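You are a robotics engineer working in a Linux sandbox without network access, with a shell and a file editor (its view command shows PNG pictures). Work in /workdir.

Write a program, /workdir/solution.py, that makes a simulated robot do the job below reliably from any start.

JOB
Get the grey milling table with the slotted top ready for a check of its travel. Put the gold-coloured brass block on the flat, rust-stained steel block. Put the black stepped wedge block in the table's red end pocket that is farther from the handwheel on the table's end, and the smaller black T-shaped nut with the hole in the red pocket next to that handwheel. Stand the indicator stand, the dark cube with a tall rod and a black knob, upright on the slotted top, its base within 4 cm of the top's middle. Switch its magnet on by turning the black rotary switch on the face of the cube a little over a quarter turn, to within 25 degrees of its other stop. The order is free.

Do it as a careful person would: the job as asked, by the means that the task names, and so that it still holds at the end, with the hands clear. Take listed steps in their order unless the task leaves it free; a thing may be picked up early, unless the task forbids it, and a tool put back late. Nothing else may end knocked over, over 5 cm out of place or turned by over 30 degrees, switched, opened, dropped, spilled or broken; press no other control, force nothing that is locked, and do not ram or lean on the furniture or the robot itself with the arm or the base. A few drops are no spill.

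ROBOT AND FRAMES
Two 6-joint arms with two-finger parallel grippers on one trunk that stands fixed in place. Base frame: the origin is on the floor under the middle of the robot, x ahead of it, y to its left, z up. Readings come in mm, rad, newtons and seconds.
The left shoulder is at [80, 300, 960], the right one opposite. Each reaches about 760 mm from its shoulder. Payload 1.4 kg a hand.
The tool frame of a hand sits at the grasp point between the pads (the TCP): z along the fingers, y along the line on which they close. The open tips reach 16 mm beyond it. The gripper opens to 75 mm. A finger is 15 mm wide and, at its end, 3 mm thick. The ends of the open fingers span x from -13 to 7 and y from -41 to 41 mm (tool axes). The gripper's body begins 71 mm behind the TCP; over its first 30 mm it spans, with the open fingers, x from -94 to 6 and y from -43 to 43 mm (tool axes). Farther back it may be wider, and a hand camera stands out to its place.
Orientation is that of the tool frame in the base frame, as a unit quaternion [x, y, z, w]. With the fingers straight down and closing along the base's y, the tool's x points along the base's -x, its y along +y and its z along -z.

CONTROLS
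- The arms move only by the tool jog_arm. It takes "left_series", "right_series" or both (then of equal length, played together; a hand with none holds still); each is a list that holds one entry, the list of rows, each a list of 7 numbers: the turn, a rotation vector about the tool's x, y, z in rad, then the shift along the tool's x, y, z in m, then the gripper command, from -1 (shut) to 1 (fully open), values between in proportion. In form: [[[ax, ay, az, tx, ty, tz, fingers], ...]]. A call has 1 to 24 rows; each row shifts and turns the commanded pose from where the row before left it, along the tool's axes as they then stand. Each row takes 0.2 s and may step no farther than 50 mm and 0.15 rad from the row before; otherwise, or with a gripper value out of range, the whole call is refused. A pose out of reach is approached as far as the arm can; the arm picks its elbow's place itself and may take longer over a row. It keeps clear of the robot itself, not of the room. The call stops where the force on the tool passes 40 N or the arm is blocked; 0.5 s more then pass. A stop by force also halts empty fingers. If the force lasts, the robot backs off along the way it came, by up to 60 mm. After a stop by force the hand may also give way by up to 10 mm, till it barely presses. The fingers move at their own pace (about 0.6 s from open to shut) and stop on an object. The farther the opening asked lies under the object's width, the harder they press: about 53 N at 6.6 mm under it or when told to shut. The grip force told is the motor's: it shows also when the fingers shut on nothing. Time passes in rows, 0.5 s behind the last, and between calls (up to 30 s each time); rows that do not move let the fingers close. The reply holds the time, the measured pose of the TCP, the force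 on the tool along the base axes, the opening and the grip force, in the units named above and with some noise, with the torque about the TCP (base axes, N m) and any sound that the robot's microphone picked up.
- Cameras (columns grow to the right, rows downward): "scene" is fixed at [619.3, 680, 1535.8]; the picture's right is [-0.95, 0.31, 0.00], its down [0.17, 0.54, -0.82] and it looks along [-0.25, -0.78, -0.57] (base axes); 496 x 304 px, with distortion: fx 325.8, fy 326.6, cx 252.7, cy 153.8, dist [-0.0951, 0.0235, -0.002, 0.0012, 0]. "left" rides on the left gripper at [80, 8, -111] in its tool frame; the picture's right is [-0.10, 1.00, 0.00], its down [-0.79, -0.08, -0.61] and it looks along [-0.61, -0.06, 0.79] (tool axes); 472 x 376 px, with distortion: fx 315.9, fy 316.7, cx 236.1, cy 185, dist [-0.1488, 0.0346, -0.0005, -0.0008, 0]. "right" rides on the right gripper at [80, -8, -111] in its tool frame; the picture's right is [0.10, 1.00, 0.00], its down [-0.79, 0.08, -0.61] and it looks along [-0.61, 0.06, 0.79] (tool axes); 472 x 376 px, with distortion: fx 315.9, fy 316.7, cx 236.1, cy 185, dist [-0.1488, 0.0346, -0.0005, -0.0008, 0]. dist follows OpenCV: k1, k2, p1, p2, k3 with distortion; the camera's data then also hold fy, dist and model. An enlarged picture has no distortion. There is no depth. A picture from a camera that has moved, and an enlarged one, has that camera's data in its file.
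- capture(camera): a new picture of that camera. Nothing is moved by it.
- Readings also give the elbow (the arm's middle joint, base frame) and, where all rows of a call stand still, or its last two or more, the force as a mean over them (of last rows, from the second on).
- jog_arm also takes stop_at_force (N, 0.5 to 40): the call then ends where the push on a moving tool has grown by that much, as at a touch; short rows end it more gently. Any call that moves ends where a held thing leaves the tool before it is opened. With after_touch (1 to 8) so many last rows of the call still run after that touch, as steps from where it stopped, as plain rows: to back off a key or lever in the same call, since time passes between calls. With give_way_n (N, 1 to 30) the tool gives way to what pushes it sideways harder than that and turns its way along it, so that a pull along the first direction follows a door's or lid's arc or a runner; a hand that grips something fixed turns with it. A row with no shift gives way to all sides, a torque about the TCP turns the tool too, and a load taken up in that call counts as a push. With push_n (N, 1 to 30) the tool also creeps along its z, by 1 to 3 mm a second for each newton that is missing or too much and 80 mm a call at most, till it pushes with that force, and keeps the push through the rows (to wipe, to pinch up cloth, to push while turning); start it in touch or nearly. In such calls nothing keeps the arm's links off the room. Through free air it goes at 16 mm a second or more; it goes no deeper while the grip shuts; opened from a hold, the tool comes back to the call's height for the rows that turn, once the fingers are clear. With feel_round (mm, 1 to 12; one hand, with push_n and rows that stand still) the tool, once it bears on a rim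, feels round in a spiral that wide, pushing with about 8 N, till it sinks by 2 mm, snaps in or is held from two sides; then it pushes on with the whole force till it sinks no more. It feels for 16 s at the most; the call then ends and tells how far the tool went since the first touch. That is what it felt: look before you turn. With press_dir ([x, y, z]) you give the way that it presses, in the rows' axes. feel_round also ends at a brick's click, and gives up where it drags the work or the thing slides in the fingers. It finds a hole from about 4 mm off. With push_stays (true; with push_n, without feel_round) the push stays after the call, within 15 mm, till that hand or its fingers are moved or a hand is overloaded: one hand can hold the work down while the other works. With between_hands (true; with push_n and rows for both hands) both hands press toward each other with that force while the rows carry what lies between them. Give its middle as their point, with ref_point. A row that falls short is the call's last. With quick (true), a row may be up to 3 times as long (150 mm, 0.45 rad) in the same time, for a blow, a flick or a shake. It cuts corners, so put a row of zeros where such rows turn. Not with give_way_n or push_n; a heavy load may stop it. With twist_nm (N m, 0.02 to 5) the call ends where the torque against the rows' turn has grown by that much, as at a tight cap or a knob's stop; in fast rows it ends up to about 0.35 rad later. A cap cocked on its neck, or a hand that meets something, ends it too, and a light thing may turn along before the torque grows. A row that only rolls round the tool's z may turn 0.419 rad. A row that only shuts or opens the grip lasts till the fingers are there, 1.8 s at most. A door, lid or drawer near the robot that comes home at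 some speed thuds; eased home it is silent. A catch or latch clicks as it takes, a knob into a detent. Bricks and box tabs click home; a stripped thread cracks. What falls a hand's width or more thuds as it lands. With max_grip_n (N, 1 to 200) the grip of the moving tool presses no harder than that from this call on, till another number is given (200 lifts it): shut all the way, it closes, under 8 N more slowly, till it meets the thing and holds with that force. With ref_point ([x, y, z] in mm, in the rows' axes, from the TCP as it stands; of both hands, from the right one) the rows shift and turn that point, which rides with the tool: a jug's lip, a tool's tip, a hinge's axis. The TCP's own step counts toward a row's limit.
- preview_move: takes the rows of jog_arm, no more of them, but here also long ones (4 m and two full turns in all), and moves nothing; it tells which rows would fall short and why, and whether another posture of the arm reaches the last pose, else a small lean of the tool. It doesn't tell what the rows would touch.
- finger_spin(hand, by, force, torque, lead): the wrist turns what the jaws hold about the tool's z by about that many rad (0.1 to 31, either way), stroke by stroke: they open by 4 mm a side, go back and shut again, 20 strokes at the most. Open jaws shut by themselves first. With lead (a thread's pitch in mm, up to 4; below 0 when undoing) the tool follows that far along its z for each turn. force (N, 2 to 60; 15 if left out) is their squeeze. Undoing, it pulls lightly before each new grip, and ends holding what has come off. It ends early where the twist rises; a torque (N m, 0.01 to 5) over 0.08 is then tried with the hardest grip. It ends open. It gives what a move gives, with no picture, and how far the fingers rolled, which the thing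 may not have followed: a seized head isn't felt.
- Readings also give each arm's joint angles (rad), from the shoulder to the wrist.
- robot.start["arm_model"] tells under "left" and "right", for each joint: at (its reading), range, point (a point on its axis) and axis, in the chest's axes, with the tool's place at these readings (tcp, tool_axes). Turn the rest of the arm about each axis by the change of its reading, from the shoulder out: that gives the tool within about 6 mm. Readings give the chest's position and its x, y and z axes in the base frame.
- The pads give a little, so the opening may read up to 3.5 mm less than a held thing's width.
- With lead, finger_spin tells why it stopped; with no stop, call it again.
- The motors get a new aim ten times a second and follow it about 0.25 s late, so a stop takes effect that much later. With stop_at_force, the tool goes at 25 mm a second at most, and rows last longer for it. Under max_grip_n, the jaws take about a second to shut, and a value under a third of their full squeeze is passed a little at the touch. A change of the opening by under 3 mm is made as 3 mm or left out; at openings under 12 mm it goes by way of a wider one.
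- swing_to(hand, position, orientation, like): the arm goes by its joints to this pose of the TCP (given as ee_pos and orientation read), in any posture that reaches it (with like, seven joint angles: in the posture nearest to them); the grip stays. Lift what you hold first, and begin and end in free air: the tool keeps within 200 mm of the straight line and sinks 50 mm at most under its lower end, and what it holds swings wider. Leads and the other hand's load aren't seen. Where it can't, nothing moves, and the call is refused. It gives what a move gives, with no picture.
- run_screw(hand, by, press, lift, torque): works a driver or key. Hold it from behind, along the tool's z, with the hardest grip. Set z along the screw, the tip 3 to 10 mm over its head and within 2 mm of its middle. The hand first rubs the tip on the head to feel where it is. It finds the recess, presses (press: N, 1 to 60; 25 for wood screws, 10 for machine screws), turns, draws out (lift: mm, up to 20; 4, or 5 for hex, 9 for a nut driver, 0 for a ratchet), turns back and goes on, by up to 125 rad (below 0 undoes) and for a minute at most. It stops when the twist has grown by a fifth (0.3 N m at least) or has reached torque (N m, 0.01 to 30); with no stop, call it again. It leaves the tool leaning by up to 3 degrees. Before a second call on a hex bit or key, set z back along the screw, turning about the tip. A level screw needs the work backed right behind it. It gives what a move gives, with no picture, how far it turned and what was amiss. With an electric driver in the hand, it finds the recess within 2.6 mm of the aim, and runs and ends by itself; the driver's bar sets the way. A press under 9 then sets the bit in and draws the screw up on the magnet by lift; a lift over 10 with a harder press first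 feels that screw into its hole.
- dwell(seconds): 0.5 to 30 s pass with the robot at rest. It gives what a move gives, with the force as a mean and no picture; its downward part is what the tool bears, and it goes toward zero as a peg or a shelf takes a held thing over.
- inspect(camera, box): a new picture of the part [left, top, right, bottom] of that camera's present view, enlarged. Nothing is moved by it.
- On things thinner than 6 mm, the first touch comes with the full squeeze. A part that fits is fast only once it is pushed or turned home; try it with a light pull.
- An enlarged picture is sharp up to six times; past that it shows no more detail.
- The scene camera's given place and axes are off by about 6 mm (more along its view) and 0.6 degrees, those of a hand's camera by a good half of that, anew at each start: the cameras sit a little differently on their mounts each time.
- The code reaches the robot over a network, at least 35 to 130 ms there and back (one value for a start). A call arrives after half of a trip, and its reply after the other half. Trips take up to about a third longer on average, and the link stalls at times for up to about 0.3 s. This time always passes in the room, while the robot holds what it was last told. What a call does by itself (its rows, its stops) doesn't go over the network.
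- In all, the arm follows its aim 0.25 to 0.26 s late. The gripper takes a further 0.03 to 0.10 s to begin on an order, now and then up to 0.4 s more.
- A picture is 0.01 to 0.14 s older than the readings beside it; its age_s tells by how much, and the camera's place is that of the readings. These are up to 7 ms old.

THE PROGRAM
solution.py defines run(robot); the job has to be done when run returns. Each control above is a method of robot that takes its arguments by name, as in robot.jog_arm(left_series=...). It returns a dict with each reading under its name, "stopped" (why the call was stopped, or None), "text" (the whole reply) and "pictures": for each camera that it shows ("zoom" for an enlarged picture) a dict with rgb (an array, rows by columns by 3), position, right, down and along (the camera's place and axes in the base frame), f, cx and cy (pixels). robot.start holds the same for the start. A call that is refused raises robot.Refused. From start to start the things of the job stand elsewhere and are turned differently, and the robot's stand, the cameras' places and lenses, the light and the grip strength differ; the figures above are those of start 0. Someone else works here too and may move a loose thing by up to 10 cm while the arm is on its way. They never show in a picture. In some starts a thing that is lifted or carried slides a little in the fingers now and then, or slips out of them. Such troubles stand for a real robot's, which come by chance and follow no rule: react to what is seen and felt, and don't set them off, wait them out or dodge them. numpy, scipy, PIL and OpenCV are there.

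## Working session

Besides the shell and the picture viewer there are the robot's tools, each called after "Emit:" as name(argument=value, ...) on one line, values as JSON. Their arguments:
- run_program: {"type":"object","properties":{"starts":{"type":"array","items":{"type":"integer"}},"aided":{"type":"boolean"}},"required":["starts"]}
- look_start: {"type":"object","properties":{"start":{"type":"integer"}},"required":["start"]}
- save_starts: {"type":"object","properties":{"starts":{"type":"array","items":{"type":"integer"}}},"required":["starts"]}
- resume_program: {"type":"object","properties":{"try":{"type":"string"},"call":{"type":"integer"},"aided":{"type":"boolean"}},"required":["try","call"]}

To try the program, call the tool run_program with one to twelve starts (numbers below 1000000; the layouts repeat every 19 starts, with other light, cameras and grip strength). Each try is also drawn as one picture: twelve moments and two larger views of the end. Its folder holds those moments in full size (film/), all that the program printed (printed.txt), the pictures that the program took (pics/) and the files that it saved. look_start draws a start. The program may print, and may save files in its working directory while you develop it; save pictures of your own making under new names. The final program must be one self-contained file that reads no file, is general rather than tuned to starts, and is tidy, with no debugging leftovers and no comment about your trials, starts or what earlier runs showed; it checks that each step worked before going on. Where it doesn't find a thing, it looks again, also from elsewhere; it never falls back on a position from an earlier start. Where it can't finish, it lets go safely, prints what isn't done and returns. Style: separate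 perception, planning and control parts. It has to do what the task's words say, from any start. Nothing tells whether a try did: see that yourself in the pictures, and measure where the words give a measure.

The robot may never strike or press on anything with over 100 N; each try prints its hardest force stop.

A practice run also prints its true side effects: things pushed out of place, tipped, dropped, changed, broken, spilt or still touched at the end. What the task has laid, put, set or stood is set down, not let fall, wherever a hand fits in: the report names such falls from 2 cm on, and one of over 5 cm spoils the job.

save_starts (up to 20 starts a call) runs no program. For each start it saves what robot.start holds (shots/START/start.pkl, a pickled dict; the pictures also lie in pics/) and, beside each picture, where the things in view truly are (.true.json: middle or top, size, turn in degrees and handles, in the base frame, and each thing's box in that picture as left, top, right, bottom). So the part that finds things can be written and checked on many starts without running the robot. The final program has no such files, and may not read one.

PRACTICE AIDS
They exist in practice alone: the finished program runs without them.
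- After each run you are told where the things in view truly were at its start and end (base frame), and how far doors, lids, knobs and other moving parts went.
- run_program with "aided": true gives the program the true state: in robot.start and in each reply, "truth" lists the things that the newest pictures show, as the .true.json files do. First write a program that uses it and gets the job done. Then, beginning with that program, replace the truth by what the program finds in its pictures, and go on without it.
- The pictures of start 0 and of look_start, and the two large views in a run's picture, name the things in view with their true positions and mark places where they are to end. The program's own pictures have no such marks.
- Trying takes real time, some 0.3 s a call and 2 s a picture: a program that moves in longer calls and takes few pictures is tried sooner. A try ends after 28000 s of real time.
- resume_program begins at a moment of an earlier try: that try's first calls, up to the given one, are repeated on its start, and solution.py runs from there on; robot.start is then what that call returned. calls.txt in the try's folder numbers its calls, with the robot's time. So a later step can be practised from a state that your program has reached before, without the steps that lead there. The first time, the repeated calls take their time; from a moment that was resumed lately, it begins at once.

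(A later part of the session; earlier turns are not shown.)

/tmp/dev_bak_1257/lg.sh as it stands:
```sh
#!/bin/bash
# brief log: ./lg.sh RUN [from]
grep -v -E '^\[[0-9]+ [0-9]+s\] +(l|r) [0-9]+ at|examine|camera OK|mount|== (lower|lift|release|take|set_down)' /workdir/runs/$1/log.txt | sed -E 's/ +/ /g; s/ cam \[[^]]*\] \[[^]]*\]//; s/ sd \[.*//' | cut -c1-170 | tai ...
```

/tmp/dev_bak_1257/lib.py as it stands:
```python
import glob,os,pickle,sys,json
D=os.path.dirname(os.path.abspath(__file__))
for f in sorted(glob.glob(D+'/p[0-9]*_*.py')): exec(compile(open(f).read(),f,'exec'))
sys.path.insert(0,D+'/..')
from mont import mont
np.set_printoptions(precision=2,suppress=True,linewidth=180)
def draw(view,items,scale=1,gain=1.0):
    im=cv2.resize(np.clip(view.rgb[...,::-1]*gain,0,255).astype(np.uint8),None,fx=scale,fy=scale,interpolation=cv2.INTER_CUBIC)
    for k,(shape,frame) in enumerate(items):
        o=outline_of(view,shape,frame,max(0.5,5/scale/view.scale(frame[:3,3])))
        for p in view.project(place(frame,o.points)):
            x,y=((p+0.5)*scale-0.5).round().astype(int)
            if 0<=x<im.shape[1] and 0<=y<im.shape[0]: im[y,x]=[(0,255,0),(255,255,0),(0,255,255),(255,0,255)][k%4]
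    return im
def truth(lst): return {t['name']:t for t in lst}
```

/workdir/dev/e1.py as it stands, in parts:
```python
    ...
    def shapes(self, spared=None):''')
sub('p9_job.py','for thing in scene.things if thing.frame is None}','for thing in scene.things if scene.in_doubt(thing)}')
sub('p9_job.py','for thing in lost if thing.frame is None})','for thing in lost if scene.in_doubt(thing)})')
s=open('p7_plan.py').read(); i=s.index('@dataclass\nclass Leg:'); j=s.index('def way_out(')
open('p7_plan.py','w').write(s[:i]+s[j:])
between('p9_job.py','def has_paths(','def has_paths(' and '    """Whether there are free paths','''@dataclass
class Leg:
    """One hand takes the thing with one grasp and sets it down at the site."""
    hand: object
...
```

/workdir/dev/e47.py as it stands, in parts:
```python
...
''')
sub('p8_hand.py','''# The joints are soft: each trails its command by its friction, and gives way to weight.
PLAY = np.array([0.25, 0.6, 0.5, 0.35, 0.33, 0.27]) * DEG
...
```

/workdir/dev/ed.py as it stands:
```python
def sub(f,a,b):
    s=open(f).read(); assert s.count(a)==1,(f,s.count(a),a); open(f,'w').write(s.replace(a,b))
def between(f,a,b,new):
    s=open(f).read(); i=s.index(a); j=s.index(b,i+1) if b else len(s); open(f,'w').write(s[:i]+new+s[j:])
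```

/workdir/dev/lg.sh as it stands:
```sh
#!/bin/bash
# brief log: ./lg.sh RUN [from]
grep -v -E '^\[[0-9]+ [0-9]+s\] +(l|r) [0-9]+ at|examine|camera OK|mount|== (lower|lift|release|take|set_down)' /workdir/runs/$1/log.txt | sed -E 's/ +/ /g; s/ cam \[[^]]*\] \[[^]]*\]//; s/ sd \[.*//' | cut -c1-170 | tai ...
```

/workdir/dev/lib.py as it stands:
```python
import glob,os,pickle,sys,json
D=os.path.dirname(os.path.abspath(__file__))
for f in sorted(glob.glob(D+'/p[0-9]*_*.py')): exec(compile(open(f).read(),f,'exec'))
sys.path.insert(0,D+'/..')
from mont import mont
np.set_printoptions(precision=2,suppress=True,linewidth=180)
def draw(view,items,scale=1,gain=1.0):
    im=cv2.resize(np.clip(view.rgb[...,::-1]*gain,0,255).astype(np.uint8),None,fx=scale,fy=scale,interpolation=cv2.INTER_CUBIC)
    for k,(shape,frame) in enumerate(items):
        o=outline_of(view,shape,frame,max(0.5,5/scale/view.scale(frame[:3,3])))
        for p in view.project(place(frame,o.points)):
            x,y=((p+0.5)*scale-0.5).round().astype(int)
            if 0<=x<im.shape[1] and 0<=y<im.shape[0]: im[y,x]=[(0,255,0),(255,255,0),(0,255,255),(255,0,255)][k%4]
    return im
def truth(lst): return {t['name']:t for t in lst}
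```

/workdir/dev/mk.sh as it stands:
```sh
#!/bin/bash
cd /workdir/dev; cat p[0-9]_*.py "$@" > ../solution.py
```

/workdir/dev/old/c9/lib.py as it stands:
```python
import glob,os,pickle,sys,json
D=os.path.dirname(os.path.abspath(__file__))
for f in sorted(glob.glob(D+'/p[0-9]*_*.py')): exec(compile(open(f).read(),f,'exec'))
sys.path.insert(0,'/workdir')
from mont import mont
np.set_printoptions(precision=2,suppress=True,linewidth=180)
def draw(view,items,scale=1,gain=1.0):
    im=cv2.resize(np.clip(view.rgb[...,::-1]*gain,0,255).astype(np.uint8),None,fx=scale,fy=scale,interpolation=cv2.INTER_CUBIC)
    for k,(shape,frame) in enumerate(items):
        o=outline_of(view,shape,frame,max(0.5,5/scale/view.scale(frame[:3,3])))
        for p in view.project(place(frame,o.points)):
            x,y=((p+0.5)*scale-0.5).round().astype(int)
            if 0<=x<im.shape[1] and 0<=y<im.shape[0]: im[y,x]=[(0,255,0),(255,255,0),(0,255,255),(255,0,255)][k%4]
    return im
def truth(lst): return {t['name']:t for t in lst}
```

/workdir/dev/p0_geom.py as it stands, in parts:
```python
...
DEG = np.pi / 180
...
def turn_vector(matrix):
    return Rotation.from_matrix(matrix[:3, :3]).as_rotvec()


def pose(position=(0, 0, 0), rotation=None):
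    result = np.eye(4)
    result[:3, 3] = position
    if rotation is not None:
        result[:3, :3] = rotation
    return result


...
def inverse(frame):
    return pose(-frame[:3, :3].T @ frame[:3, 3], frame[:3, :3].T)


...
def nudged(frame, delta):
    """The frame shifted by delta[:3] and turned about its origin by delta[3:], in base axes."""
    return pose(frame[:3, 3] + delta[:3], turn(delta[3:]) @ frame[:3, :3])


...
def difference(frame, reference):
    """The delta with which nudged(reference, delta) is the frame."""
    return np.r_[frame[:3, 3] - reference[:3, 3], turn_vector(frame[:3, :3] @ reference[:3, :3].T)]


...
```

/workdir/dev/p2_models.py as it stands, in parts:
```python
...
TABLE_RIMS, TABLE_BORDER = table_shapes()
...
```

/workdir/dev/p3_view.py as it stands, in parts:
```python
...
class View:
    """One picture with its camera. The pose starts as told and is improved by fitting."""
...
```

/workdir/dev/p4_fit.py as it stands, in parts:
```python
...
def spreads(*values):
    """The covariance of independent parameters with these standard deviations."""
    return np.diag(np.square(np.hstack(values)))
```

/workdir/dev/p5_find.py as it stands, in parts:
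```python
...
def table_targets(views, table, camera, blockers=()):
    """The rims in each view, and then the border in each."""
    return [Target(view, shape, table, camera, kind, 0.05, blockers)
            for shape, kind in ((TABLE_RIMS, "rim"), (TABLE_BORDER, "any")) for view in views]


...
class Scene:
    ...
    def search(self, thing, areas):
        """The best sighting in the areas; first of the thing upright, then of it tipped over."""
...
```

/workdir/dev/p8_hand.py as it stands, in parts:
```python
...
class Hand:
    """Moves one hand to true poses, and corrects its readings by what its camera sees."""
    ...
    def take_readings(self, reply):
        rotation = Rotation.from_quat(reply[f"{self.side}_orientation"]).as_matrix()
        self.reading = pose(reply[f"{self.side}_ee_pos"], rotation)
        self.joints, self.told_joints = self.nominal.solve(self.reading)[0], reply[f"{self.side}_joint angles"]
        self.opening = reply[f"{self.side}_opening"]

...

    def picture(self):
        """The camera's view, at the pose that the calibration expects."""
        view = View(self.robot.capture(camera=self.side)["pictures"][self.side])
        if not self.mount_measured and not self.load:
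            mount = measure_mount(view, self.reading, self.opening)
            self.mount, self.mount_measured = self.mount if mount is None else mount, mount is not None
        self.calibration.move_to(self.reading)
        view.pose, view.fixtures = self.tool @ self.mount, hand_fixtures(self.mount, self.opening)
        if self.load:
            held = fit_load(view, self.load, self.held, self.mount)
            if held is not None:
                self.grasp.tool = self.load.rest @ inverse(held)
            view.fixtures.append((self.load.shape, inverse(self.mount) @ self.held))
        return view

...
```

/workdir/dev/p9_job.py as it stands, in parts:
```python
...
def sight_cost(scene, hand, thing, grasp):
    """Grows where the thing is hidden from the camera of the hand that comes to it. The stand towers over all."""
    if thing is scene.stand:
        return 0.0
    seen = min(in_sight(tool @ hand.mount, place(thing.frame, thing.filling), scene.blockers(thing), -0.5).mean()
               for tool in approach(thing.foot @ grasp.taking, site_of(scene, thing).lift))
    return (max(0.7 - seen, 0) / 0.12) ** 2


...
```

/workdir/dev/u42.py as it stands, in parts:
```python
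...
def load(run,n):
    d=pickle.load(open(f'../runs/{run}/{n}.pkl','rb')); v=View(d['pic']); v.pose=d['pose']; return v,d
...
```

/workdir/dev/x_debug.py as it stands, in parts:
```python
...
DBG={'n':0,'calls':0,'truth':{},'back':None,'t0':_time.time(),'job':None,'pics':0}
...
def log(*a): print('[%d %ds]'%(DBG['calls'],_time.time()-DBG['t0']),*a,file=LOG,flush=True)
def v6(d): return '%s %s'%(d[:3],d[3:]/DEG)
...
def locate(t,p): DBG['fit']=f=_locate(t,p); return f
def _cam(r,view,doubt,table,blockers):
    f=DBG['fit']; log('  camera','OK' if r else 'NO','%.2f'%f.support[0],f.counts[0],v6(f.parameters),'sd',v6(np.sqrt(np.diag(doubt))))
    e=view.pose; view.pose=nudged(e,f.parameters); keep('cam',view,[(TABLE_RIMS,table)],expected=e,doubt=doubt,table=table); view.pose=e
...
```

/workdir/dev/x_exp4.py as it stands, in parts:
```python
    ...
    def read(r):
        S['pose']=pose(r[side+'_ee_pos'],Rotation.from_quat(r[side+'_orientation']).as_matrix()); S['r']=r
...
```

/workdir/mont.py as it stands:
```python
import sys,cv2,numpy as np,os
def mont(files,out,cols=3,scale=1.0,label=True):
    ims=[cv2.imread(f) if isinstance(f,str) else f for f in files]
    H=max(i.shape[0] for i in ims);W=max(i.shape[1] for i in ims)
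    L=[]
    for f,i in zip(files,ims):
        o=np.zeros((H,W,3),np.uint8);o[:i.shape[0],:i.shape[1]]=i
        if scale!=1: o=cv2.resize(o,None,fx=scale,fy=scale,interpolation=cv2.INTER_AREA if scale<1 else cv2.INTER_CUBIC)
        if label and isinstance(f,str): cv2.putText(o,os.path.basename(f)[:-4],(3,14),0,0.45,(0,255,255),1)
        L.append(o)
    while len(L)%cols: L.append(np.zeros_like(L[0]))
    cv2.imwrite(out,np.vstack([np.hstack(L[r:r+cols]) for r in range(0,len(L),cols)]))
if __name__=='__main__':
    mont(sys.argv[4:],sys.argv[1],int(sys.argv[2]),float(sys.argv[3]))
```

Emit:
resume_program(try="032_start416", call=80)

```text
start 416: the program ran to its end; ended at 743 s after 209 calls; force stops 0; side effects: none; picture: runs/035_start416/film.png
truly, at the start (base frame, mm): brass block middle [550.0, -30.0, 990.0], turned -90.0 degrees; steel block middle [480.0, 170.0, 890.0], turned -90.0 degrees; step block middle [550.0, -130.0, 992.0], turned -88.0 degrees; left red pocket top [579.0, 70.0, 961.0], turned -90.0 degrees; T-slot nut middle [550.0, -220.0, 984.0], turned -90.0 degrees; right red pocket top [578.0, -318.0, 961.0], turned -90.0 degrees; magnetic indicator stand middle [600.0, 230.0, 992.0], turned -90.0 degrees; slotted table top top [579.0, -128.0, 977.0], turned -90.0 degrees; magnet switch middle [564.0, 229.0, 906.0], turned to 0.0 degrees (shut 0.0, open 100.0); front handwheel middle [411.0, -114.0, 911.0], turned to -1.4 degrees (shut 0.0, open 360.0); front handwheel grip middle [368.0, -84.0, 898.0], turned to -0.3 degrees (shut 0.0, open 360.0); right wing screw middle [477.0, -166.0, 946.0], turned to 0.0 degrees (shut 0.0, open 180.0); stand arm middle [613.0, 234.0, 985.0], turned to -0.0 degrees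 (shut 0.0, open 360.0); stand clamp middle [600.0, 230.0, 1012.0], slid to -0.0 (shut -10.0, open 75.0); clamp knob middle [602.0, 201.0, 1012.0], turned to 180.0 degrees (shut 0.0, open 180.0); left wing screw middle [477.0, -75.0, 946.0], turned to 0.0 degrees (shut 0.0, open 180.0)
truly, at the end (base frame, mm): brass block middle [480.0, 170.0, 912.0], turned -26.0 degrees; steel block middle [480.0, 170.0, 890.0], turned -90.0 degrees; step block middle [533.0, 66.0, 976.0], turned -169.0 degrees; left red pocket top [579.0, 70.0, 961.0], turned -90.0 degrees; T-slot nut middle [581.0, -322.0, 968.0], turned 0.0 degrees; right red pocket top [578.0, -318.0, 961.0], turned -90.0 degrees; magnetic indicator stand middle [564.0, -124.0, 1090.0], turned -131.0 degrees; slotted table top top [579.0, -128.0, 977.0], turned -90.0 degrees; magnet switch middle [537.0, -100.0, 1003.0], turned to 99.5 degrees (shut 0.0, open 100.0); end handwheel middle [578.0, -403.0, 954.0], turned to 0.5 degrees (shut 0.0, open 360.0); end handwheel grip middle [596.0, -447.0, 927.0], turned to -0.0 degrees (shut 0.0, open 360.0); right wing screw middle [477.0, -166.0, 946.0], turned to 0.0 degrees (shut 0.0, open 180.0)
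truly, parts that move: magnet switch turns from 0 (shut) to 100 (open) degrees: 0 at the start, 0 to 99.5 on the way, 99.5 at the end; front handwheel turns from 0 (shut) to 360 (open) degrees: -1.4 at the start, -1.5 to -1.4 on the way, -1.5 at the end; front handwheel grip turns from 0 (shut) to 360 (open) degrees: -0.3 at the start, -0.3 to -0.3 on the way, -0.3 at the end; right wing screw turns from 0 (shut) to 180 (open) degrees: 0 at the start, 0 to 0 on the way, 0 at the end; stand arm turns from 0 (shut) to 360 (open) degrees: -0 at the start, -0 to -0 on the way, 0 at the end; stand clamp slides from -10 (shut) to 75 (open) mm: -0 at the start, -0.3 to -0 on the way, -0.3 at the end; clamp knob turns from 0 (shut) to 180 (open) degrees: 180 at the start, 180 to 180 on the way, 180 at the end; left wing screw turns from 0 (shut) to 180 (open) degrees: 0 at the start, 0 to 0 on the way, 0 at the end
Looking anew: the wedge block is not where it was.
Looking anew: the wedge block is not where it was.
```

```bash
cd /workdir/dev; ./lg.sh 035_start416 | head -90
```

```text
[9 28s] table [ 580.3 -124. 968. ] -0.3
[24 134s] survey [('indic', (21, 354, -97, -91)), ('steel', (-99, 294, -97, 90)), ('brass', (-29, 94, 0, 90)), ('wedge', (-24, 66, 0, -91)), ('T-nut', (3, -197, -16, 0))]
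[24 134s] plan wedge block none 80
[24 134s] plan wedge block none 80
[24 140s] plan brass block left cost 11.5 width 50 low 2.5 skew 12 tilt 54 head -56 to [-98.7 294.4 -77.3] 165 goal
[24 140s] == calibrate
[29 173s] plan wedge block left cost 38.5 width 25 low 17.5 skew 24 tilt 51 head -57 to [ 0. 192. -16.] -0 goal
[31 186s] thing wedge block 0.40 (0.80) 36 moved [-0.2 -0.2 0.1] [0. 0. 0.] 
[31 186s] FAILURE Failure the wedge block is not where it was
[38 213s] survey [('indic', (21, 354, -97, -91)), ('steel', (-99, 294, -97, 90)), ('brass', (-29, 94, 0, 90)), ('wedge', (-24, 66, 0, -91)), ('T-nut', (3, -197, -16, 0))]
[38 217s] plan wedge block left cost 38.6 width 25 low 17.5 skew 24 tilt 51 head -57 to [ 0. 192. -16.] -0 goal
[41 241s] thing wedge block 0.41 (0.83) 36 moved [-0.1 -0.2 0.1] [ 0. 0. -0.] 
[41 241s] FAILURE Failure the wedge block is not where it was
[58 331s] == look_over
[58 331s] == calibrate
[62 348s] camera NO 0.22 375 [ 1.1 -2.7 2.1] [-0.1 -0. -0.2]
[64 353s] camera NO 0.26 476 [9.6 3.3 5.3] [-0.6 0.7 0.1]
[99 638s] == look_over
[119 814s] camera NO 0.97 39 [-0.3 -0.1 0.3] [-0.2 -0. -0.1]
[121 846s] camera NO 0.98 4 [-0.1 -0.1 0.1] [-0. 0. -0.]
[123 871s] camera NO 0.00 0 [0. 0. 0.] [0. 0. 0.]
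[125 896s] camera NO 0.00 0 [0. 0. 0.] [0. 0. 0.]
[125 904s] survey [('indic', (21, 354, -97, -91)), ('steel', (-99, 294, -97, 90)), ('brass', (-29, 94, 0, 90)), ('wedge', (-24, 66, 0, -91)), ('T-nut', (3, -197, -16, 0))
[125 909s] plan brass block left cost 11.0 width 50 low 2.5 skew 12 tilt 54 head -56 to [-98.7 294.4 -77.3] 165 goal
[127 932s] thing brass block 0.84 (0.84) 64 moved [-0.3 0.7 -0.4] [0. 0. 0.6] 
[129 938s] thing brass block 0.87 (0.87) 54 moved [ 0.2 -0.5 0.2] [ 0. 0. -0.6] 
[139 978s] load 0.66 83 [ 1.3 -1. 7.7] 
[139 978s] camera NO 0.01 137 [ 0.8 -0.3 -1. ] [0.1 0.1 0. ]
[139 978s] thing steel block 0.81 (0.81) 203 moved [0.3 0.7 0. ] [0. 0. 0.8] 
[145 1000s] camera NO 0.03 132 [ 0.3 -0.4 -1.2] [0.4 0.1 0.1]
[145 1001s] thing brass block 0.75 (0.75) 68 moved [ 0. -0. -0.1] [ 0. 0. -0.1] 
[145 1003s] plan wedge block left cost 9.4 width 17 low 16 skew 0 tilt 57 head 35 to [-48. 192. -16.] -170 goal
[147 1016s] thing wedge block 0.93 (0.93) 77 moved [-0.1 -0.4 -0.1] [0. 0. 0.6] 
[149 1023s] thing wedge block 0.95 (0.95) 54 moved [ 0.3 0.9 -0.1] [ 0. 0. -0.4] 
[160 1063s] load 0.55 66 [-1. -0.4 1.8] 
[165 1087s] thing wedge block 0.88 (0.88) 53 moved [ 3. -1.3 0.2] [0. 0. 1.7] 
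[165 1089s] rows 18
[165 1089s] plan indicator stand left cost 7.2 width 12 low 2.5 skew 0 tilt 85 head -3 to [-14.1 10.1 0. ] -130 goal
[167 1100s] camera NO 0.00 0 [0. 0. 0.] [0. 0. 0.]
[167 1101s] thing indicator stand 0.85 (0.85) 152 moved [ 0. -0.3 -0. ] [0. 0. 0.3] 
[169 1106s] camera NO 0.00 0 [0. 0. 0.] [0. 0. 0.]
[169 1107s] thing indicator stand 0.81 (0.81) 257 moved [0.1 0.1 0. ] [0. 0. 1.2] 
[174 1118s] == heave
[174 1119s] rows 18
[184 1247s] survey [('indic', (-14, 0, 0, -132)), ('steel', (-99, 295, -97, 90)), ('brass', (-99, 294, -77, 154)), ('wedge', (-45, 191, -16, -169)), ('T-nut', (3, -197, -
[184 1247s] == turn_switch
[187 1265s] thing indicator stand 0.78 (0.78) 209 moved [-0.8 0.3 -0.5] [0. 0. 0.4] 
[187 1265s] switch -0 [0.2 0.1 0.1] 0.87 truth None
[189 1271s] thing indicator stand 0.74 (0.74) 203 moved [-0.3 0.2 -0.3] [0. 0. 0.1] 
[189 1271s] switch -1 [0.2 0.2 0.3] 0.82 truth None
[196 1308s] SOUND ['heard: click']
[200 1321s] thing indicator stand 0.81 (0.81) 191 moved [-0.2 -0.1 -0. ] [ 0. 0. -0.5] 
[200 1321s] switch 93 [-0.1 -0.1 -0. ] 0.67 truth None
[207 1370s] survey [('indic', (-14, 0, 0, -131)), ('steel', (-99, 295, -97, 90)), ('brass', (-99, 294, -77, 154)), ('wedge', (-45, 191, -16, -169)), ('T-nut', (3, -197, -
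[207 1370s] end maxrss 277
```

```bash
cd /workdir/dev; awk -F'[][ ]' '$2>=58 && $2<=76' ../runs/035_start416/log.txt | grep -v examine | sed -E 's/ +/ /g' | cut -c1-200; python - <<'EOF'
import cv2,numpy as np,glob
fs=sorted(glob.glob('/workdir/runs/035_start416/d0[67]*_cam.png'))[:4]; print(fs)
im=[cv2.imread(f) for f in fs]
cv2.imwrite('/workdir/v/a.png',np.vstack([np.hstack(im[:2]),np.hstack(im[2:4])]))
EOF
```

```text
[58 331s] == look_over
[58 331s] == calibrate
[59 339s] r 20 at [ 532.5 -276.4 1038.1] miss [-0.7 1.3 -1. ] [0.2 0.3 0.1] trim [0. 0. 0. 0. 0. 0.] open 74.9
[60 341s] mount [ 80.2 -9.7 -109.2]
[60 342s] camera OK 0.96 497 [-6. -0.8 -6.3] [-2.1 -4.7 1.2] sd [15. 18.2 18.8] [2.1 3.5 2.9]
[61 347s] r 7 at [ 522. -279.2 1039.4] miss [-2.5 0.8 -6.7] [-0.3 1.7 0. ] trim [0. 0. 0. 0. 0. 0.] open 74.9
[62 348s] camera NO 0.22 375 [ 1.1 -2.7 2.1] [-0.1 -0. -0.2] sd [2.6 2. 2.8] [0.4 0.5 0.4]
[63 351s] r 6 at [ 430.2 -260. 1099.5] miss [ 2.2 0.6 -8.5] [-0.1 0.7 -0.1] trim [0. 0. 0. 0. 0. 0.] open 74.9
[64 353s] camera NO 0.26 476 [9.6 3.3 5.3] [-0.6 0.7 0.1] sd [2.5 3. 2.6] [0.4 0.5 0.4]
[65 355s] r 5 at [ 472.2 -248.6 1057.2] miss [-0.8 0.5 -0.3] [ 0.2 0.3 -0. ] trim [0. 0. 0. 0. 0. 0.] open 74.9
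[66 357s] camera OK 0.97 466 [0.7 2.1 0.1] [ 0. -0.1 0.2] sd [2. 2.6 2.7] [0.5 0.5 0.4]
[67 360s] r 8 at [ 513.1 -158.1 1034. ] miss [-0.4 0. -0.8] [ 0.3 0.2 -0. ] trim [0. 0. 0. 0. 0. 0.] open 74.9
[68 362s] camera OK 0.93 588 [ 0.6 -0.2 -0.7] [-0.2 -0.2 -0.2] sd [1.9 1.8 1.8] [0.3 0.4 0.3]
[69 391s] r 24 at [ 188.6 -484.5 1049.6] miss [-0.5 0.2 0.3] [ 0. 0.2 -0.3] trim [0. 0. 0. 0. 0. 0.] open 74.9
[71 400s] l 28 at [ 510.5 49.5 1034.4] miss [ 0.7 -0.6 -0.3] [-0.1 -0.2 0.1] trim [0. 0. 0. 0. 0. 0.] open 75.0
[72 402s] camera OK 0.96 446 [-0.2 0.4 -0.2] [-0.3 -0.1 -0.2] sd [1.5 1.8 1.7] [0.4 0.4 0.3]
[73 418s] l 4 at [ 487.8 91.5 1045.3] miss [ 0.4 -0. -2. ] [ 0.4 -0. 0.1] trim [0. 0. 0. 0. 0. 0.] open 75.0
[74 420s] camera OK 0.97 333 [-1.2 -1.7 -0.3] [-0.2 -0. -0.3] sd [1.1 1.1 1.2] [0.2 0.2 0.2]
[76 433s] l 26 at [ 188.5 482.8 1049.3] miss [-0.7 -1.3 0.1] [ 0.3 -0.3 -0.1] trim [0. 0. 0. 0. 0. 0.] open 75.0
['/workdir/runs/035_start416/d060_cam.png', '/workdir/runs/035_start416/d062_cam.png', '/workdir/runs/035_start416/d064_cam.png', '/workdir/runs/035_start416/d066_cam.png']
```

View /workdir/v/a.png

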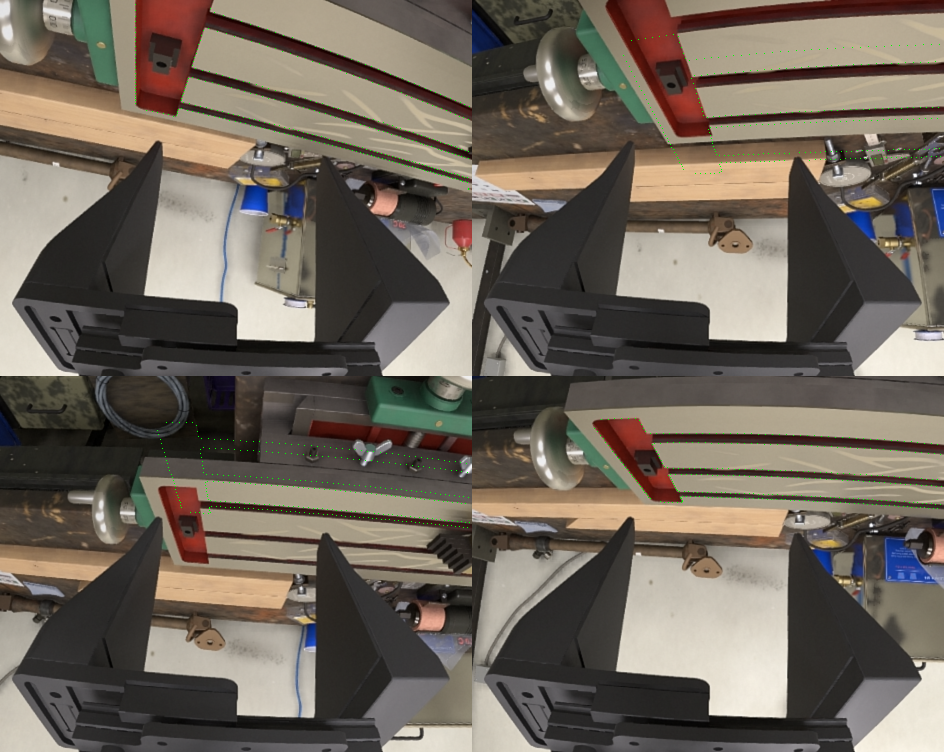

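```bash
cd /workdir/dev; cat > u50.py <<'EOF'
from lib import *
R='/workdir/runs/035_start416/'
D=pickle.load(open(R+'data.pkl','rb'))
for c in (60,62,64,66,68):
    p=pickle.load(open(R+'d%03d_cam.pkl'%c,'rb')); v=View(p['pic']); d=[x for x in D if x['call']==c-1][0]
    m=inverse(d['reading'])@v.told
    print(c,'told mount',m[:3,3],turn_vector(m)/DEG,'exp-told',difference(p['expected'],v.told)*[1,1,1,57,57,57],'q',np.array(d['q']),'posture',d['posture'],'F',d['F'],p['pic'].get('age_s'))
EOF
python u50.py; sed -n 136,152p ../runs/035_start416/calls.txt
```

```text
60 told mount [  79.84   -8.22 -111.83] [-30.68 -27.65  81.12] exp-told [ 1.62 -1.27 -2.26 -0.73 -0.12 -0.23] q [ 0.02  0.39  0.    1.2   0.92  1.46 -0.14] posture [ 0.02  0.39  1.2   0.92  1.47 -0.14] F [-3.7, -0.7, -2.2] 0.043
62 told mount [  80.49   -8.18 -110.77] [-30.28 -27.44  81.15] exp-told [ -9.51  -2.35 -10.44  -2.44  -4.42   1.65] q [0.06 0.77 0.   0.5  1.51 1.71 0.34] posture [0.06 0.76 0.5  1.49 1.71 0.34] F [-1.1, -0.8, -0.1] 0.023
64 told mount [  81.54   -8.16 -111.88] [-30.22 -27.34  81.08] exp-told [ -7.6   -3.13 -11.98  -2.21  -4.81   1.27] q [0.12 0.23 0.   1.11 1.32 1.67 0.22] posture [0.12 0.22 1.08 1.34 1.67 0.22] F [1.0, -0.4, -3.6] 0.033
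66 told mount [  80.41   -8.45 -111.45] [-30.66 -27.66  81.15] exp-told [-6.45 -2.1  -9.12 -2.2  -4.12  0.86] q [0.17 0.17 0.   1.43 0.9  1.79 0.31] posture [0.18 0.17 1.44 0.9  1.8  0.31] F [3.7, 0.9, 1.9] 0.041
68 told mount [  79.99   -7.61 -111.8 ] [-30.56 -27.81  81.09] exp-told [-2.35  1.51 -8.64 -1.59 -5.4   1.13] q [ 0.24  0.41  0.    1.22  0.9   1.38 -0.15] posture [ 0.24  0.41  1.21  0.9   1.38 -0.16] F [-5.8, -1.1, -2.5] 0.04
136 272.5 s inspect
137 273.3 s inspect
138 274.5 s inspect
139 288.9 s inspect
140 290.2 s inspect
141 296.0 s jog_arm
142 296.0 s capture
143 299.3 s jog_arm
144 299.4 s capture
145 301.9 s jog_arm
146 301.9 s capture
147 304.1 s jog_arm
148 304.2 s capture
149 307.0 s jog_arm
150 307.1 s capture
151 322.7 s jog_arm
152 328.1 s jog_arm
```

```bash
cd /workdir/dev; cat > u51.py <<'EOF'
from lib import *
R='/workdir/runs/035_start416/'
ims=[]
for c in (62,64):
    p=pickle.load(open(R+'d%03d_cam.pkl'%c,'rb')); v=View(p['pic']); e=p['expected']; T=p['table']
    v.pose=e; ims.append(draw(v,[(TABLE_RIMS,T)]))
    f=locate(table_targets([v],lambda _:T,lambda ch:nudged(e,ch)),spreads([10]*3,[6*DEG]*3))
    print(c,f.support,f.parameters*[1,1,1,57,57,57], e[:3,3], e[:3,2])
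    v.pose=nudged(e,f.parameters); ims.append(draw(v,[(TABLE_RIMS,T)]))
cv2.imwrite('/workdir/v/a.png',np.vstack([np.hstack(ims[:2]),np.hstack(ims[2:4])]))
EOF
python u51.py
```

```text
62 [np.float64(0.9562642021266258), np.float64(0.9329432628984785)] [ 3.92  1.19 12.88  0.61 -4.71  0.24] [ 403.59 -254.25 1101.16] [ 0.88 -0.2  -0.43]
64 [np.float64(0.8784172733228552), np.float64(0.7672698558189521)] [ -6.05   1.75 -16.75  -0.73   5.94   0.13] [ 303.2  -257.93 1147.62] [ 0.94 -0.03 -0.33]
```

View /workdir/v/a.png

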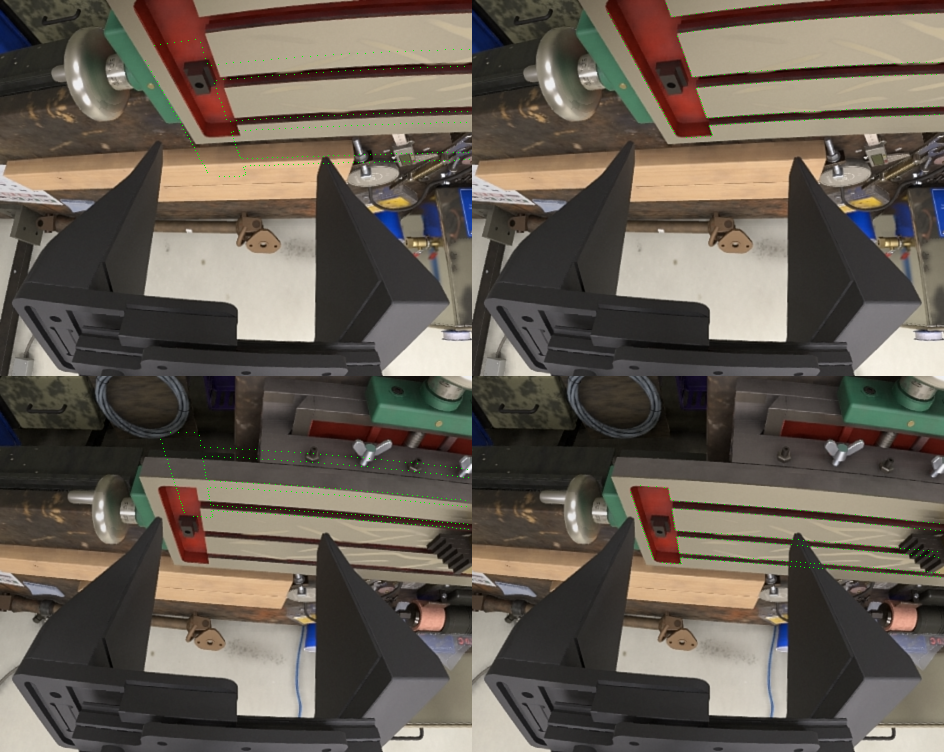

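```bash
cd /workdir/runs; python - <<'EOF'
import re,glob
tot=0;bad=[]
for f in sorted(glob.glob('0[12][0-9]_*/log.txt')+glob.glob('03*/log.txt')):
    L=open(f).read().split('\n'); last=''; ctx=''
    for l in L:
        if re.search(r'\] +[lr] \d+ at',l): last=l
        if '==' in l: ctx=l.split('==')[1]
        if 'plan ' in l: ctx='plan'
        m=re.search(r'camera (OK|NO) ([\d.]+) (\d+)',l)
        if m and int(m[3])>200:
            tot+=1
            if m[1]=='NO': bad.append((f[:14],ctx,m[2],m[3],re.sub(' +',' ',last)[:90]))
print(tot,len(bad))
for b in bad[-40:]: print(*b)
EOF
```

```text
1125 15
017_start14/lo  turn_switch 0.46 368 [149 900s] r 1 at [ 507.5 -269.2 1000. ] miss [-0.7 0.2 -1.6] [0.3 0.5 0. ] trim [ 0. -0.2
017_start9/log  release 0.01 239 [223 1191s] l 9 at [437.5 131.3 942.5] miss [ 1.8 1.2 -1.1] [ 0.1 -0.1 0. ] trim [0. 0. 0.
018_start28/lo  release 0.01 208 [92 474s] l 9 at [439.3 139.2 948.4] miss [-0.2 1.5 -1.1] [ 0.1 -0. 0.1] trim [0. 0. 0. 0.
018_start28/lo  turn_switch 0.46 349 [126 689s] r 1 at [ 506.5 -223.3 1008.7] miss [-2. 0.6 -2.3] [0.2 0.1 0.2] trim [-0.2 -0.3
019_start27/lo  look_over 0.50 236 [152 998s] l 14 at [ 336.9 357.1 1041.7] miss [ 1.5 -4.8 -13.2] [-1.1 -0.9 0.5] trim [0. 0
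020_start46/lo  turn_switch 0.44 319 [157 702s] l 4 at [ 516.2 -114.6 1013.3] miss [-2.3 -0.3 -1.8] [-0.1 -0.1 0.1] trim [0. 0.
020_start47/lo  release 0.00 224 [102 428s] l 9 at [448.5 141. 942.6] miss [-0.3 1.3 -1.7] [0.1 0.1 0.2] trim [0. 0. 0. 0. 
024_start124/l  turn_switch 0.52 413 [106 564s] l 4 at [ 536.8 -39.6 1010.8] miss [ 0.4 -0.7 0.3] [ 0. -0.2 0.1] trim [0. 0. 0.
029_start242/l  turn_switch 0.40 364 [143 677s] r 1 at [ 520.5 -277.5 1000. ] miss [ 2.3 -1.4 -1.3] [-0.5 -0.5 -0.6] trim [-0.1
029_start261/l  look_over 0.29 455 [157 746s] l 10 at [ 502.3 218.3 1050.3] miss [-2.9 -0.7 3.2] [-0.1 0.3 0.1] trim [0. 0. 0
031_start305/l  turn_switch 0.37 376 [126 1346s] l 4 at [ 529.7 -13.5 1002.2] miss [-0.2 -1.7 -0.9] [-0.1 0.1 -0.5] trim [0. 0.
031_start307/l  turn_switch 0.53 462 [114 1331s] l 34 at [ 473.7 -69.1 1013.1] miss [-0.9 -0.4 -3.6] [ 0.2 0.4 -0.1] trim [0. 0
031_start307/l  turn_switch 0.40 385 [116 1337s] l 4 at [ 482.7 -81.3 1011.7] miss [-1.2 0.7 -0.6] [ 0.1 -0.4 -0.2] trim [0. 0.
035_start416/l  calibrate 0.22 375 [61 347s] r 7 at [ 522. -279.2 1039.4] miss [-2.5 0.8 -6.7] [-0.3 1.7 0. ] trim [0. 0. 0. 
035_start416/l  calibrate 0.26 476 [63 351s] r 6 at [ 430.2 -260. 1099.5] miss [ 2.2 0.6 -8.5] [-0.1 0.7 -0.1] trim [0. 0. 0.
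```

```bash
cd /workdir/dev; cat > u52.py <<'EOF'
from lib import *
import re
rows=[]
for R in sorted(glob.glob('/workdir/runs/03[015]_*/')+glob.glob('/workdir/runs/029_*/')):
    if not os.path.exists(R+'data.pkl'): continue
    D={x['call']:x for x in pickle.load(open(R+'data.pkl','rb'))}
    ms=[]
    for l in open(R+'log.txt'):
        m=re.match(r'\[(\d+) .*camera (OK|NO) ([\d.]+) (\d+) \[([^]]*)\] \[([^]]*)\]',l)
        if not m or int(m[4])<200: continue
        c=int(m[1]); f=R+'d%03d_cam.pkl'%c
        if c-1 not in D or not os.path.exists(f): continue
        p=pickle.load(open(f,'rb')); pic=p['pic']
        told=pose(pic['position'],Rotation.from_matrix(np.c_[pic['right'],pic['down'],pic['along']]).as_matrix())
        d=D[c-1]; ms.append((R[-14:-1],c,d['side'],inverse(d['reading'])@told,m[2],float(m[3]),np.linalg.norm(np.fromstring(m[6],sep=' ')),len(d['commands'])))
    for side in ('left','right'):
        mine=[m for m in ms if m[2]==side]
        if len(mine)<3: continue
        med=np.median([difference(m[3],mine[0][3]) for m in mine],0)
        for m in mine:
            e=difference(m[3],mine[0][3])-med
            rows.append((np.linalg.norm(e[:3]),np.linalg.norm(e[3:])/DEG,m[5],m[6],m[0],m[1],m[7]))
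print(len(rows),np.percentile([r[0] for r in rows],[50,80,90,95,99]),np.percentile([r[1] for r in rows],[50,80,90,95,99]))
for r in sorted(rows,key=lambda r:-r[1])[:25]: print('%.2f mm %.2f deg sup %.2f innov %.1f'%r[:4],*r[4:])
EOF
python u52.py
```

```text
348 [0.36 0.56 0.72 0.91 1.34] [0.08 0.11 0.13 0.16 0.37]
2.50 mm 0.91 deg sup 0.29 innov 0.2 /029_start261 158 10
1.48 mm 0.51 deg sup 0.26 innov 0.9 /035_start416 64 6
1.57 mm 0.44 deg sup 0.97 innov 0.6 /035_start416 127 19
0.90 mm 0.41 deg sup 0.22 innov 0.2 /035_start416 62 7
1.34 mm 0.33 deg sup 0.94 innov 2.7 /031_start313 25 19
1.03 mm 0.26 deg sup 0.95 innov 0.2 /029_start242 63 4
1.25 mm 0.26 deg sup 0.87 innov 0.1 /031_start306 28 7
0.46 mm 0.20 deg sup 0.96 innov 0.6 /035_start416 160 22
0.82 mm 0.20 deg sup 0.95 innov 0.3 /035_start416 129 6
0.41 mm 0.20 deg sup 0.90 innov 0.2 /031_start305 29 7
0.32 mm 0.19 deg sup 0.92 innov 0.1 /031_start307 29 6
1.00 mm 0.19 deg sup 0.95 innov 0.4 /031_start310 39 9
0.55 mm 0.18 deg sup 0.96 innov 0.4 /031_start301 59 13
0.72 mm 0.17 deg sup 0.94 innov 1.0 /031_start305 65 26
0.25 mm 0.17 deg sup 0.97 innov 0.4 /035_start416 74 4
0.20 mm 0.17 deg sup 0.96 innov 0.1 /030_start218 126 6
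1.34 mm 0.16 deg sup 0.81 innov 0.3 /031_start305 138 1
0.31 mm 0.16 deg sup 0.97 innov 0.2 /029_start240 85 12
0.86 mm 0.16 deg sup 0.80 innov 0.1 /031_start315 124 4
0.30 mm 0.15 deg sup 0.90 innov 0.3 /031_start307 47 12
0.87 mm 0.15 deg sup 0.69 innov 0.1 /031_start306 126 1
0.43 mm 0.15 deg sup 0.94 innov 0.3 /031_start313 78 11
0.82 mm 0.15 deg sup 0.93 innov 0.3 /030_start208 143 21
0.56 mm 0.15 deg sup 0.85 innov 0.6 /031_start306 46 10
1.02 mm 0.15 deg sup 0.70 innov 0.2 /029_start233 136 31
```

```bash
cd /workdir/dev; cat > e2.py <<'EOF'
from ed import *
sub('p9_job.py','    return (max(0.7 - seen, 0) / 0.12) ** 2\n','    return (max(0.7 - seen, 0) / 0.12) ** 2 if seen > 0.25 else np.inf\n')
sub('p8_hand.py','''    def picture(self):
        """The camera's view, at the pose that the calibration expects."""
''','''    def come_to_rest(self):
        """Waits while the soft arm still swings."""
        for _ in range(5):
            before = self.reading
            self.take_readings(self.robot.dwell(seconds=0.5))
            if np.linalg.norm(difference(self.reading, before) * np.repeat([1, 250], 3)) < 1.2:
                return

    def picture(self):
        """The camera's view, at the pose that the calibration expects."""
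        self.come_to_rest()
''')
EOF
PYTHONPATH=. python e2.py; cat >> x_debug.py <<'EOF'
_rest=Hand.come_to_rest
def come_to_rest(s):
    n,b=DBG['calls'],s.reading; _rest(s); log('    %s 0 at rest'%s.side[0],DBG['calls']-n,v6(difference(s.reading,b)))
Hand.come_to_rest=come_to_rest
EOF
./mk.sh x_debug.py x_resume.py
```

```text
(no output)
```

Emit:
resume_program(try="032_start416", call=80)

```text
start 416: the program ran to its end; ended at 526 s after 183 calls; force stops 0; side effects: none; picture: runs/036_start416/film.png
truly, at the start (base frame, mm): brass block middle [550.0, -30.0, 990.0], turned -90.0 degrees; steel block middle [480.0, 170.0, 890.0], turned -90.0 degrees; step block middle [550.0, -130.0, 992.0], turned -88.0 degrees; left red pocket top [579.0, 70.0, 961.0], turned -90.0 degrees; T-slot nut middle [550.0, -220.0, 984.0], turned -90.0 degrees; right red pocket top [578.0, -318.0, 961.0], turned -90.0 degrees; magnetic indicator stand middle [600.0, 230.0, 992.0], turned -90.0 degrees; slotted table top top [579.0, -128.0, 977.0], turned -90.0 degrees; magnet switch middle [564.0, 229.0, 906.0], turned to 0.0 degrees (shut 0.0, open 100.0); front handwheel middle [411.0, -114.0, 911.0], turned to -1.4 degrees (shut 0.0, open 360.0); front handwheel grip middle [368.0, -84.0, 898.0], turned to -0.3 degrees (shut 0.0, open 360.0); right wing screw middle [477.0, -166.0, 946.0], turned to 0.0 degrees (shut 0.0, open 180.0); stand arm middle [613.0, 234.0, 985.0], turned to -0.0 degrees (shut 0.0, open 360.0); stand clamp middle [600.0, 230.0, 1012.0], slid to -0.0 (shut -10.0, open 75.0); clamp knob middle [602.0, 201.0, 1012.0], turned to 180.0 degrees (shut 0.0, open 180.0); left wing screw middle [477.0, -75.0, 946.0],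 turned to 0.0 degrees (shut 0.0, open 180.0)
truly, at the end (base frame, mm): brass block middle [481.0, 171.0, 912.0], turned -14.0 degrees; steel block middle [480.0, 170.0, 890.0], turned -90.0 degrees; step block middle [530.0, 69.0, 974.0], turned 91.0 degrees; left red pocket top [579.0, 70.0, 961.0], turned -90.0 degrees; T-slot nut middle [581.0, -322.0, 968.0], turned 0.0 degrees; right red pocket top [578.0, -318.0, 961.0], turned -90.0 degrees; magnetic indicator stand middle [564.0, -121.0, 1090.0], turned -131.0 degrees; slotted table top top [579.0, -128.0, 977.0], turned -90.0 degrees; magnet switch middle [537.0, -97.0, 1003.0], turned to 99.6 degrees (shut 0.0, open 100.0); end handwheel middle [578.0, -403.0, 954.0], turned to 0.5 degrees (shut 0.0, open 360.0); end handwheel grip middle [596.0, -447.0, 927.0], turned to -0.0 degrees (shut 0.0, open 360.0); right wing screw middle [477.0, -166.0, 946.0], turned to 0.0 degrees (shut 0.0, open 180.0)
truly, parts that move: magnet switch turns from 0 (shut) to 100 (open) degrees: 0 at the start, 0 to 99.6 on the way, 99.6 at the end; front handwheel turns from 0 (shut) to 360 (open) degrees: -1.4 at the start, -1.5 to -1.4 on the way, -1.5 at the end; front handwheel grip turns from 0 (shut) to 360 (open) degrees: -0.3 at the start, -0.3 to -0.3 on the way, -0.3 at the end; right wing screw turns from 0 (shut) to 180 (open) degrees: 0 at the start, 0 to 0 on the way, 0 at the end; stand arm turns from 0 (shut) to 360 (open) degrees: -0 at the start, -0 to -0 on the way, -0 at the end; stand clamp slides from -10 (shut) to 75 (open) mm: -0 at the start, -0.2 to -0 on the way, -0.2 at the end; clamp knob turns from 0 (shut) to 180 (open) degrees: 180 at the start, 180 to 180 on the way, 180 at the end;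 left wing screw turns from 0 (shut) to 180 (open) degrees: 0 at the start, 0 to 0 on the way, 0 at the end
Looking anew: a move of the left hand failed (stopped in row 15 (left hand): the held thing left the tool; the commanded pose is now the measured one).
```

```bash
cd /workdir/dev; ./lg.sh 036_start416 | head -90;  grep "at rest" ../runs/036_start416/log.txt | sed -E 's/ +/ /g' | cut -d']' -f2- | cut -c1-70
```

```text
[9 35s] table [ 580.3 -124. 968. ] -0.3
[24 154s] survey [('indic', (21, 354, -97, -91)), ('steel', (-99, 294, -97, 90)), ('brass', (-29, 94, 0, 90)), ('wedge', (-24, 66, 0, -91)), ('T-nut', (3, -197, -16, 0))]
[24 154s] plan wedge block none 80
[24 154s] plan wedge block none 80
[24 160s] plan brass block left cost 11.5 width 50 low 2.5 skew 12 tilt 54 head -56 to [-98.7 294.4 -77.3] 165 goal
[24 160s] == calibrate
[31 204s] plan wedge block none 80
[31 204s] plan wedge block none 80
[31 209s] plan brass block left cost 11.0 width 50 low 2.5 skew 12 tilt 54 head -56 to [-98.7 294.4 -77.3] 165 goal
[34 233s] thing brass block 0.82 (0.82) 64 moved [-0.4 0.7 -0.3] [0. 0. 0.7] 
[37 242s] thing brass block 0.85 (0.85) 54 moved [ 0.2 -0.3 0.2] [ 0. 0. -0.4] 
[47 287s] load 0.70 83 [ 1.2 -1. 7. ] 
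[47 288s] camera NO 0.12 132 [ 2.2 -1.4 -4.6] [0.4 0.2 0.1]
[47 288s] thing steel block 0.82 (0.82) 205 moved [ 0.2 0.4 -0. ] [ 0. 0. -0.2] 
[54 318s] camera NO 0.04 140 [ 0. -0.5 -0.7] [0.4 0.1 0.1]
[54 318s] thing brass block 0.84 (0.84) 72 moved [ 0.1 -0.3 -0.1] [0. 0. 0.3] 
[54 320s] plan wedge block left cost 9.4 width 17 low 16 skew 0 tilt 57 head 35 to [-48. 192. -16.] -170 goal
[57 335s] thing wedge block 0.92 (0.92) 74 moved [-0.1 -0.5 -0.1] [0. 0. 0.4] 
[60 346s] thing wedge block 0.94 (0.94) 59 moved [ 0.2 0.6 -0.2] [ 0. 0. -0.3] 
[65 374s] STOPPED stopped in row 15 (left hand): the held thing left the tool; the commanded pose is now the measured one
[66 375s] FAILURE Failure a move of the left hand failed (stopped in row 15 (left hand): the held thing left the tool; the commanded pose is now the measured one)
[82 466s] survey [('indic', (21, 354, -97, -91)), ('steel', (-99, 295, -97, 90)), ('brass', (-99, 295, -77, 165)), ('wedge', (-23, 132, 12, -139)), ('T-nut', (3, -197, -1
[82 468s] plan wedge block right cost 17.0 width 30 low 2.5 skew 0 tilt 51 head 10 to [-25.5 65. 0. ] 160 stop
[82 468s] == calibrate
[89 499s] plan wedge block right cost 17.7 width 30 low 2.5 skew 0 tilt 54 head 10 to [-25.5 130. 0. ] 180 stop
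[92 514s] thing wedge block 0.87 (0.87) 164 moved [ 0. -0.1 -0.1] [0. 0. 0.1] 
[95 525s] thing wedge block 0.90 (0.90) 182 moved [-0.1 0.5 -0.1] [0. 0. 0.1] 
[104 555s] load 0.84 201 [-0. 0.8 0.1] 
[110 581s] thing wedge block 0.82 (0.82) 165 moved [0.3 2.2 0.1] [-0. -0. 1.3] 
[110 582s] plan wedge block left cost 9.7 width 30 low 2.5 skew 0 tilt 60 head 31 to [-48. 192. -16.] 90 goal
[116 619s] thing wedge block 0.80 (0.80) 132 moved [ 0.1 0.3 -0.1] [0. 0. 0.3] 
[119 631s] thing wedge block 0.88 (0.88) 140 moved [ 0.4 1.3 -0.3] [-0. 0. 0.4] 
[128 670s] load 0.88 152 [ 0.1 0.2 -0.3] 
[135 697s] thing wedge block 0.81 (0.81) 72 moved [-0.3 -0.1 0.1] [-0. -0. 0.9] 
[135 699s] rows 18
[135 699s] plan indicator stand left cost 7.2 width 12 low 2.5 skew 0 tilt 85 head -3 to [-14.1 10.1 0. ] -130 goal
[138 714s] camera NO 0.00 0 [0. 0. 0.] [0. 0. 0.]
[138 714s] thing indicator stand 0.84 (0.84) 154 moved [ 0. -0.2 -0. ] [0. 0. 0.2] 
[142 725s] camera NO 0.00 0 [0. 0. 0.] [0. 0. 0.]
[142 725s] thing indicator stand 0.82 (0.82) 224 moved [ 0. -0.1 -0. ] [0. 0. 1.7] 
[145 733s] == heave
[145 734s] rows 18
[155 877s] survey [('indic', (-15, 3, 0, -132)), ('steel', (-99, 295, -97, 90)), ('brass', (-98, 295, -77, 165)), ('wedge', (-33, 194, -4, 91)), ('T-nut', (3, -197, -16, 
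[155 877s] == turn_switch
[159 896s] thing indicator stand 0.78 (0.78) 216 moved [-0.8 0.3 -0.4] [0. 0. 0.5] 
[159 896s] switch -1 [0.3 0.3 0.2] 0.86 truth None
[162 905s] thing indicator stand 0.75 (0.75) 199 moved [-0.4 -0.1 -0.4] [0. 0. 0.2] 
[162 905s] switch -1 [0.3 0.3 0.2] 0.82 truth None
[169 941s] SOUND ['heard: click']
[174 958s] thing indicator stand 0.80 (0.80) 203 moved [-0.3 -0.1 0.1] [ 0. 0. -0.7] 
[174 958s] switch 93 [-0.1 -0.1 -0.2] 0.61 truth None
[181 1008s] survey [('indic', (-15, 2, 0, -131)), ('steel', (-99, 295, -97, 90)), ('brass', (-98, 295, -77, 165)), ('wedge', (-33, 194, -4, 91)), ('T-nut', (3, -197, -16,
[181 1008s] end maxrss 268
 l 0 at rest 1 [-0.1 0. 0.3] [0. 0. 0.]
 l 0 at rest 1 [ 0.1 0. -0.2] [0.1 0.1 0.1]
 l 0 at rest 1 [0.2 0.1 0.3] [-0. -0.1 -0. ]
 l 0 at rest 1 [-0.3 -0.4 0. ] [0. 0. 0.]
 l 0 at rest 1 [ 0. 0. -0.2] [0. 0. 0.]
 l 0 at rest 1 [-0.1 0. -0.1] [0. 0. 0.]
 l 0 at rest 1 [0. 0. 0.1] [-0. -0.2 0. ]
 l 0 at rest 1 [ 0. 0. -0.3] [ 0. 0.2 -0. ]
 r 0 at rest 1 [0. 0. 0.1] [0. 0. 0.]
 r 0 at rest 2 [0.9 0.5 0.2] [ 0.1 -0.2 0. ]
 r 0 at rest 1 [ 0. -0.1 -0.1] [0. 0. 0.]
 r 0 at rest 1 [0. 0.1 0.1] [0. 0. 0.]
 r 0 at rest 1 [0. 0. 0.1] [0. 0. 0.]
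 r 0 at rest 1 [0. 0.1 0. ] [0. 0. 0.]
 l 0 at rest 1 [-0.1 -0.1 -0.1] [-0.1 0.1 0.1]
 l 0 at rest 1 [0.1 0. 0.1] [0. 0. 0.]
 l 0 at rest 1 [0. 0.1 0.1] [0. 0. 0.]
 l 0 at rest 1 [ 0. 0. -0.1] [0. 0. 0.]
 l 0 at rest 1 [0. 0. 0.1] [-0.1 0. -0.1]
 l 0 at rest 1 [0. 0. 0.1] [0. 0. 0.]
 l 0 at rest 1 [ 0. 0.1 -0.3] [ 0.2 0.1 -0.1]
 l 0 at rest 1 [ 0. -0.1 0.1] [0. 0. 0.]
 l 0 at rest 1 [-0.1 0. 0. ] [0. 0. 0.]
```

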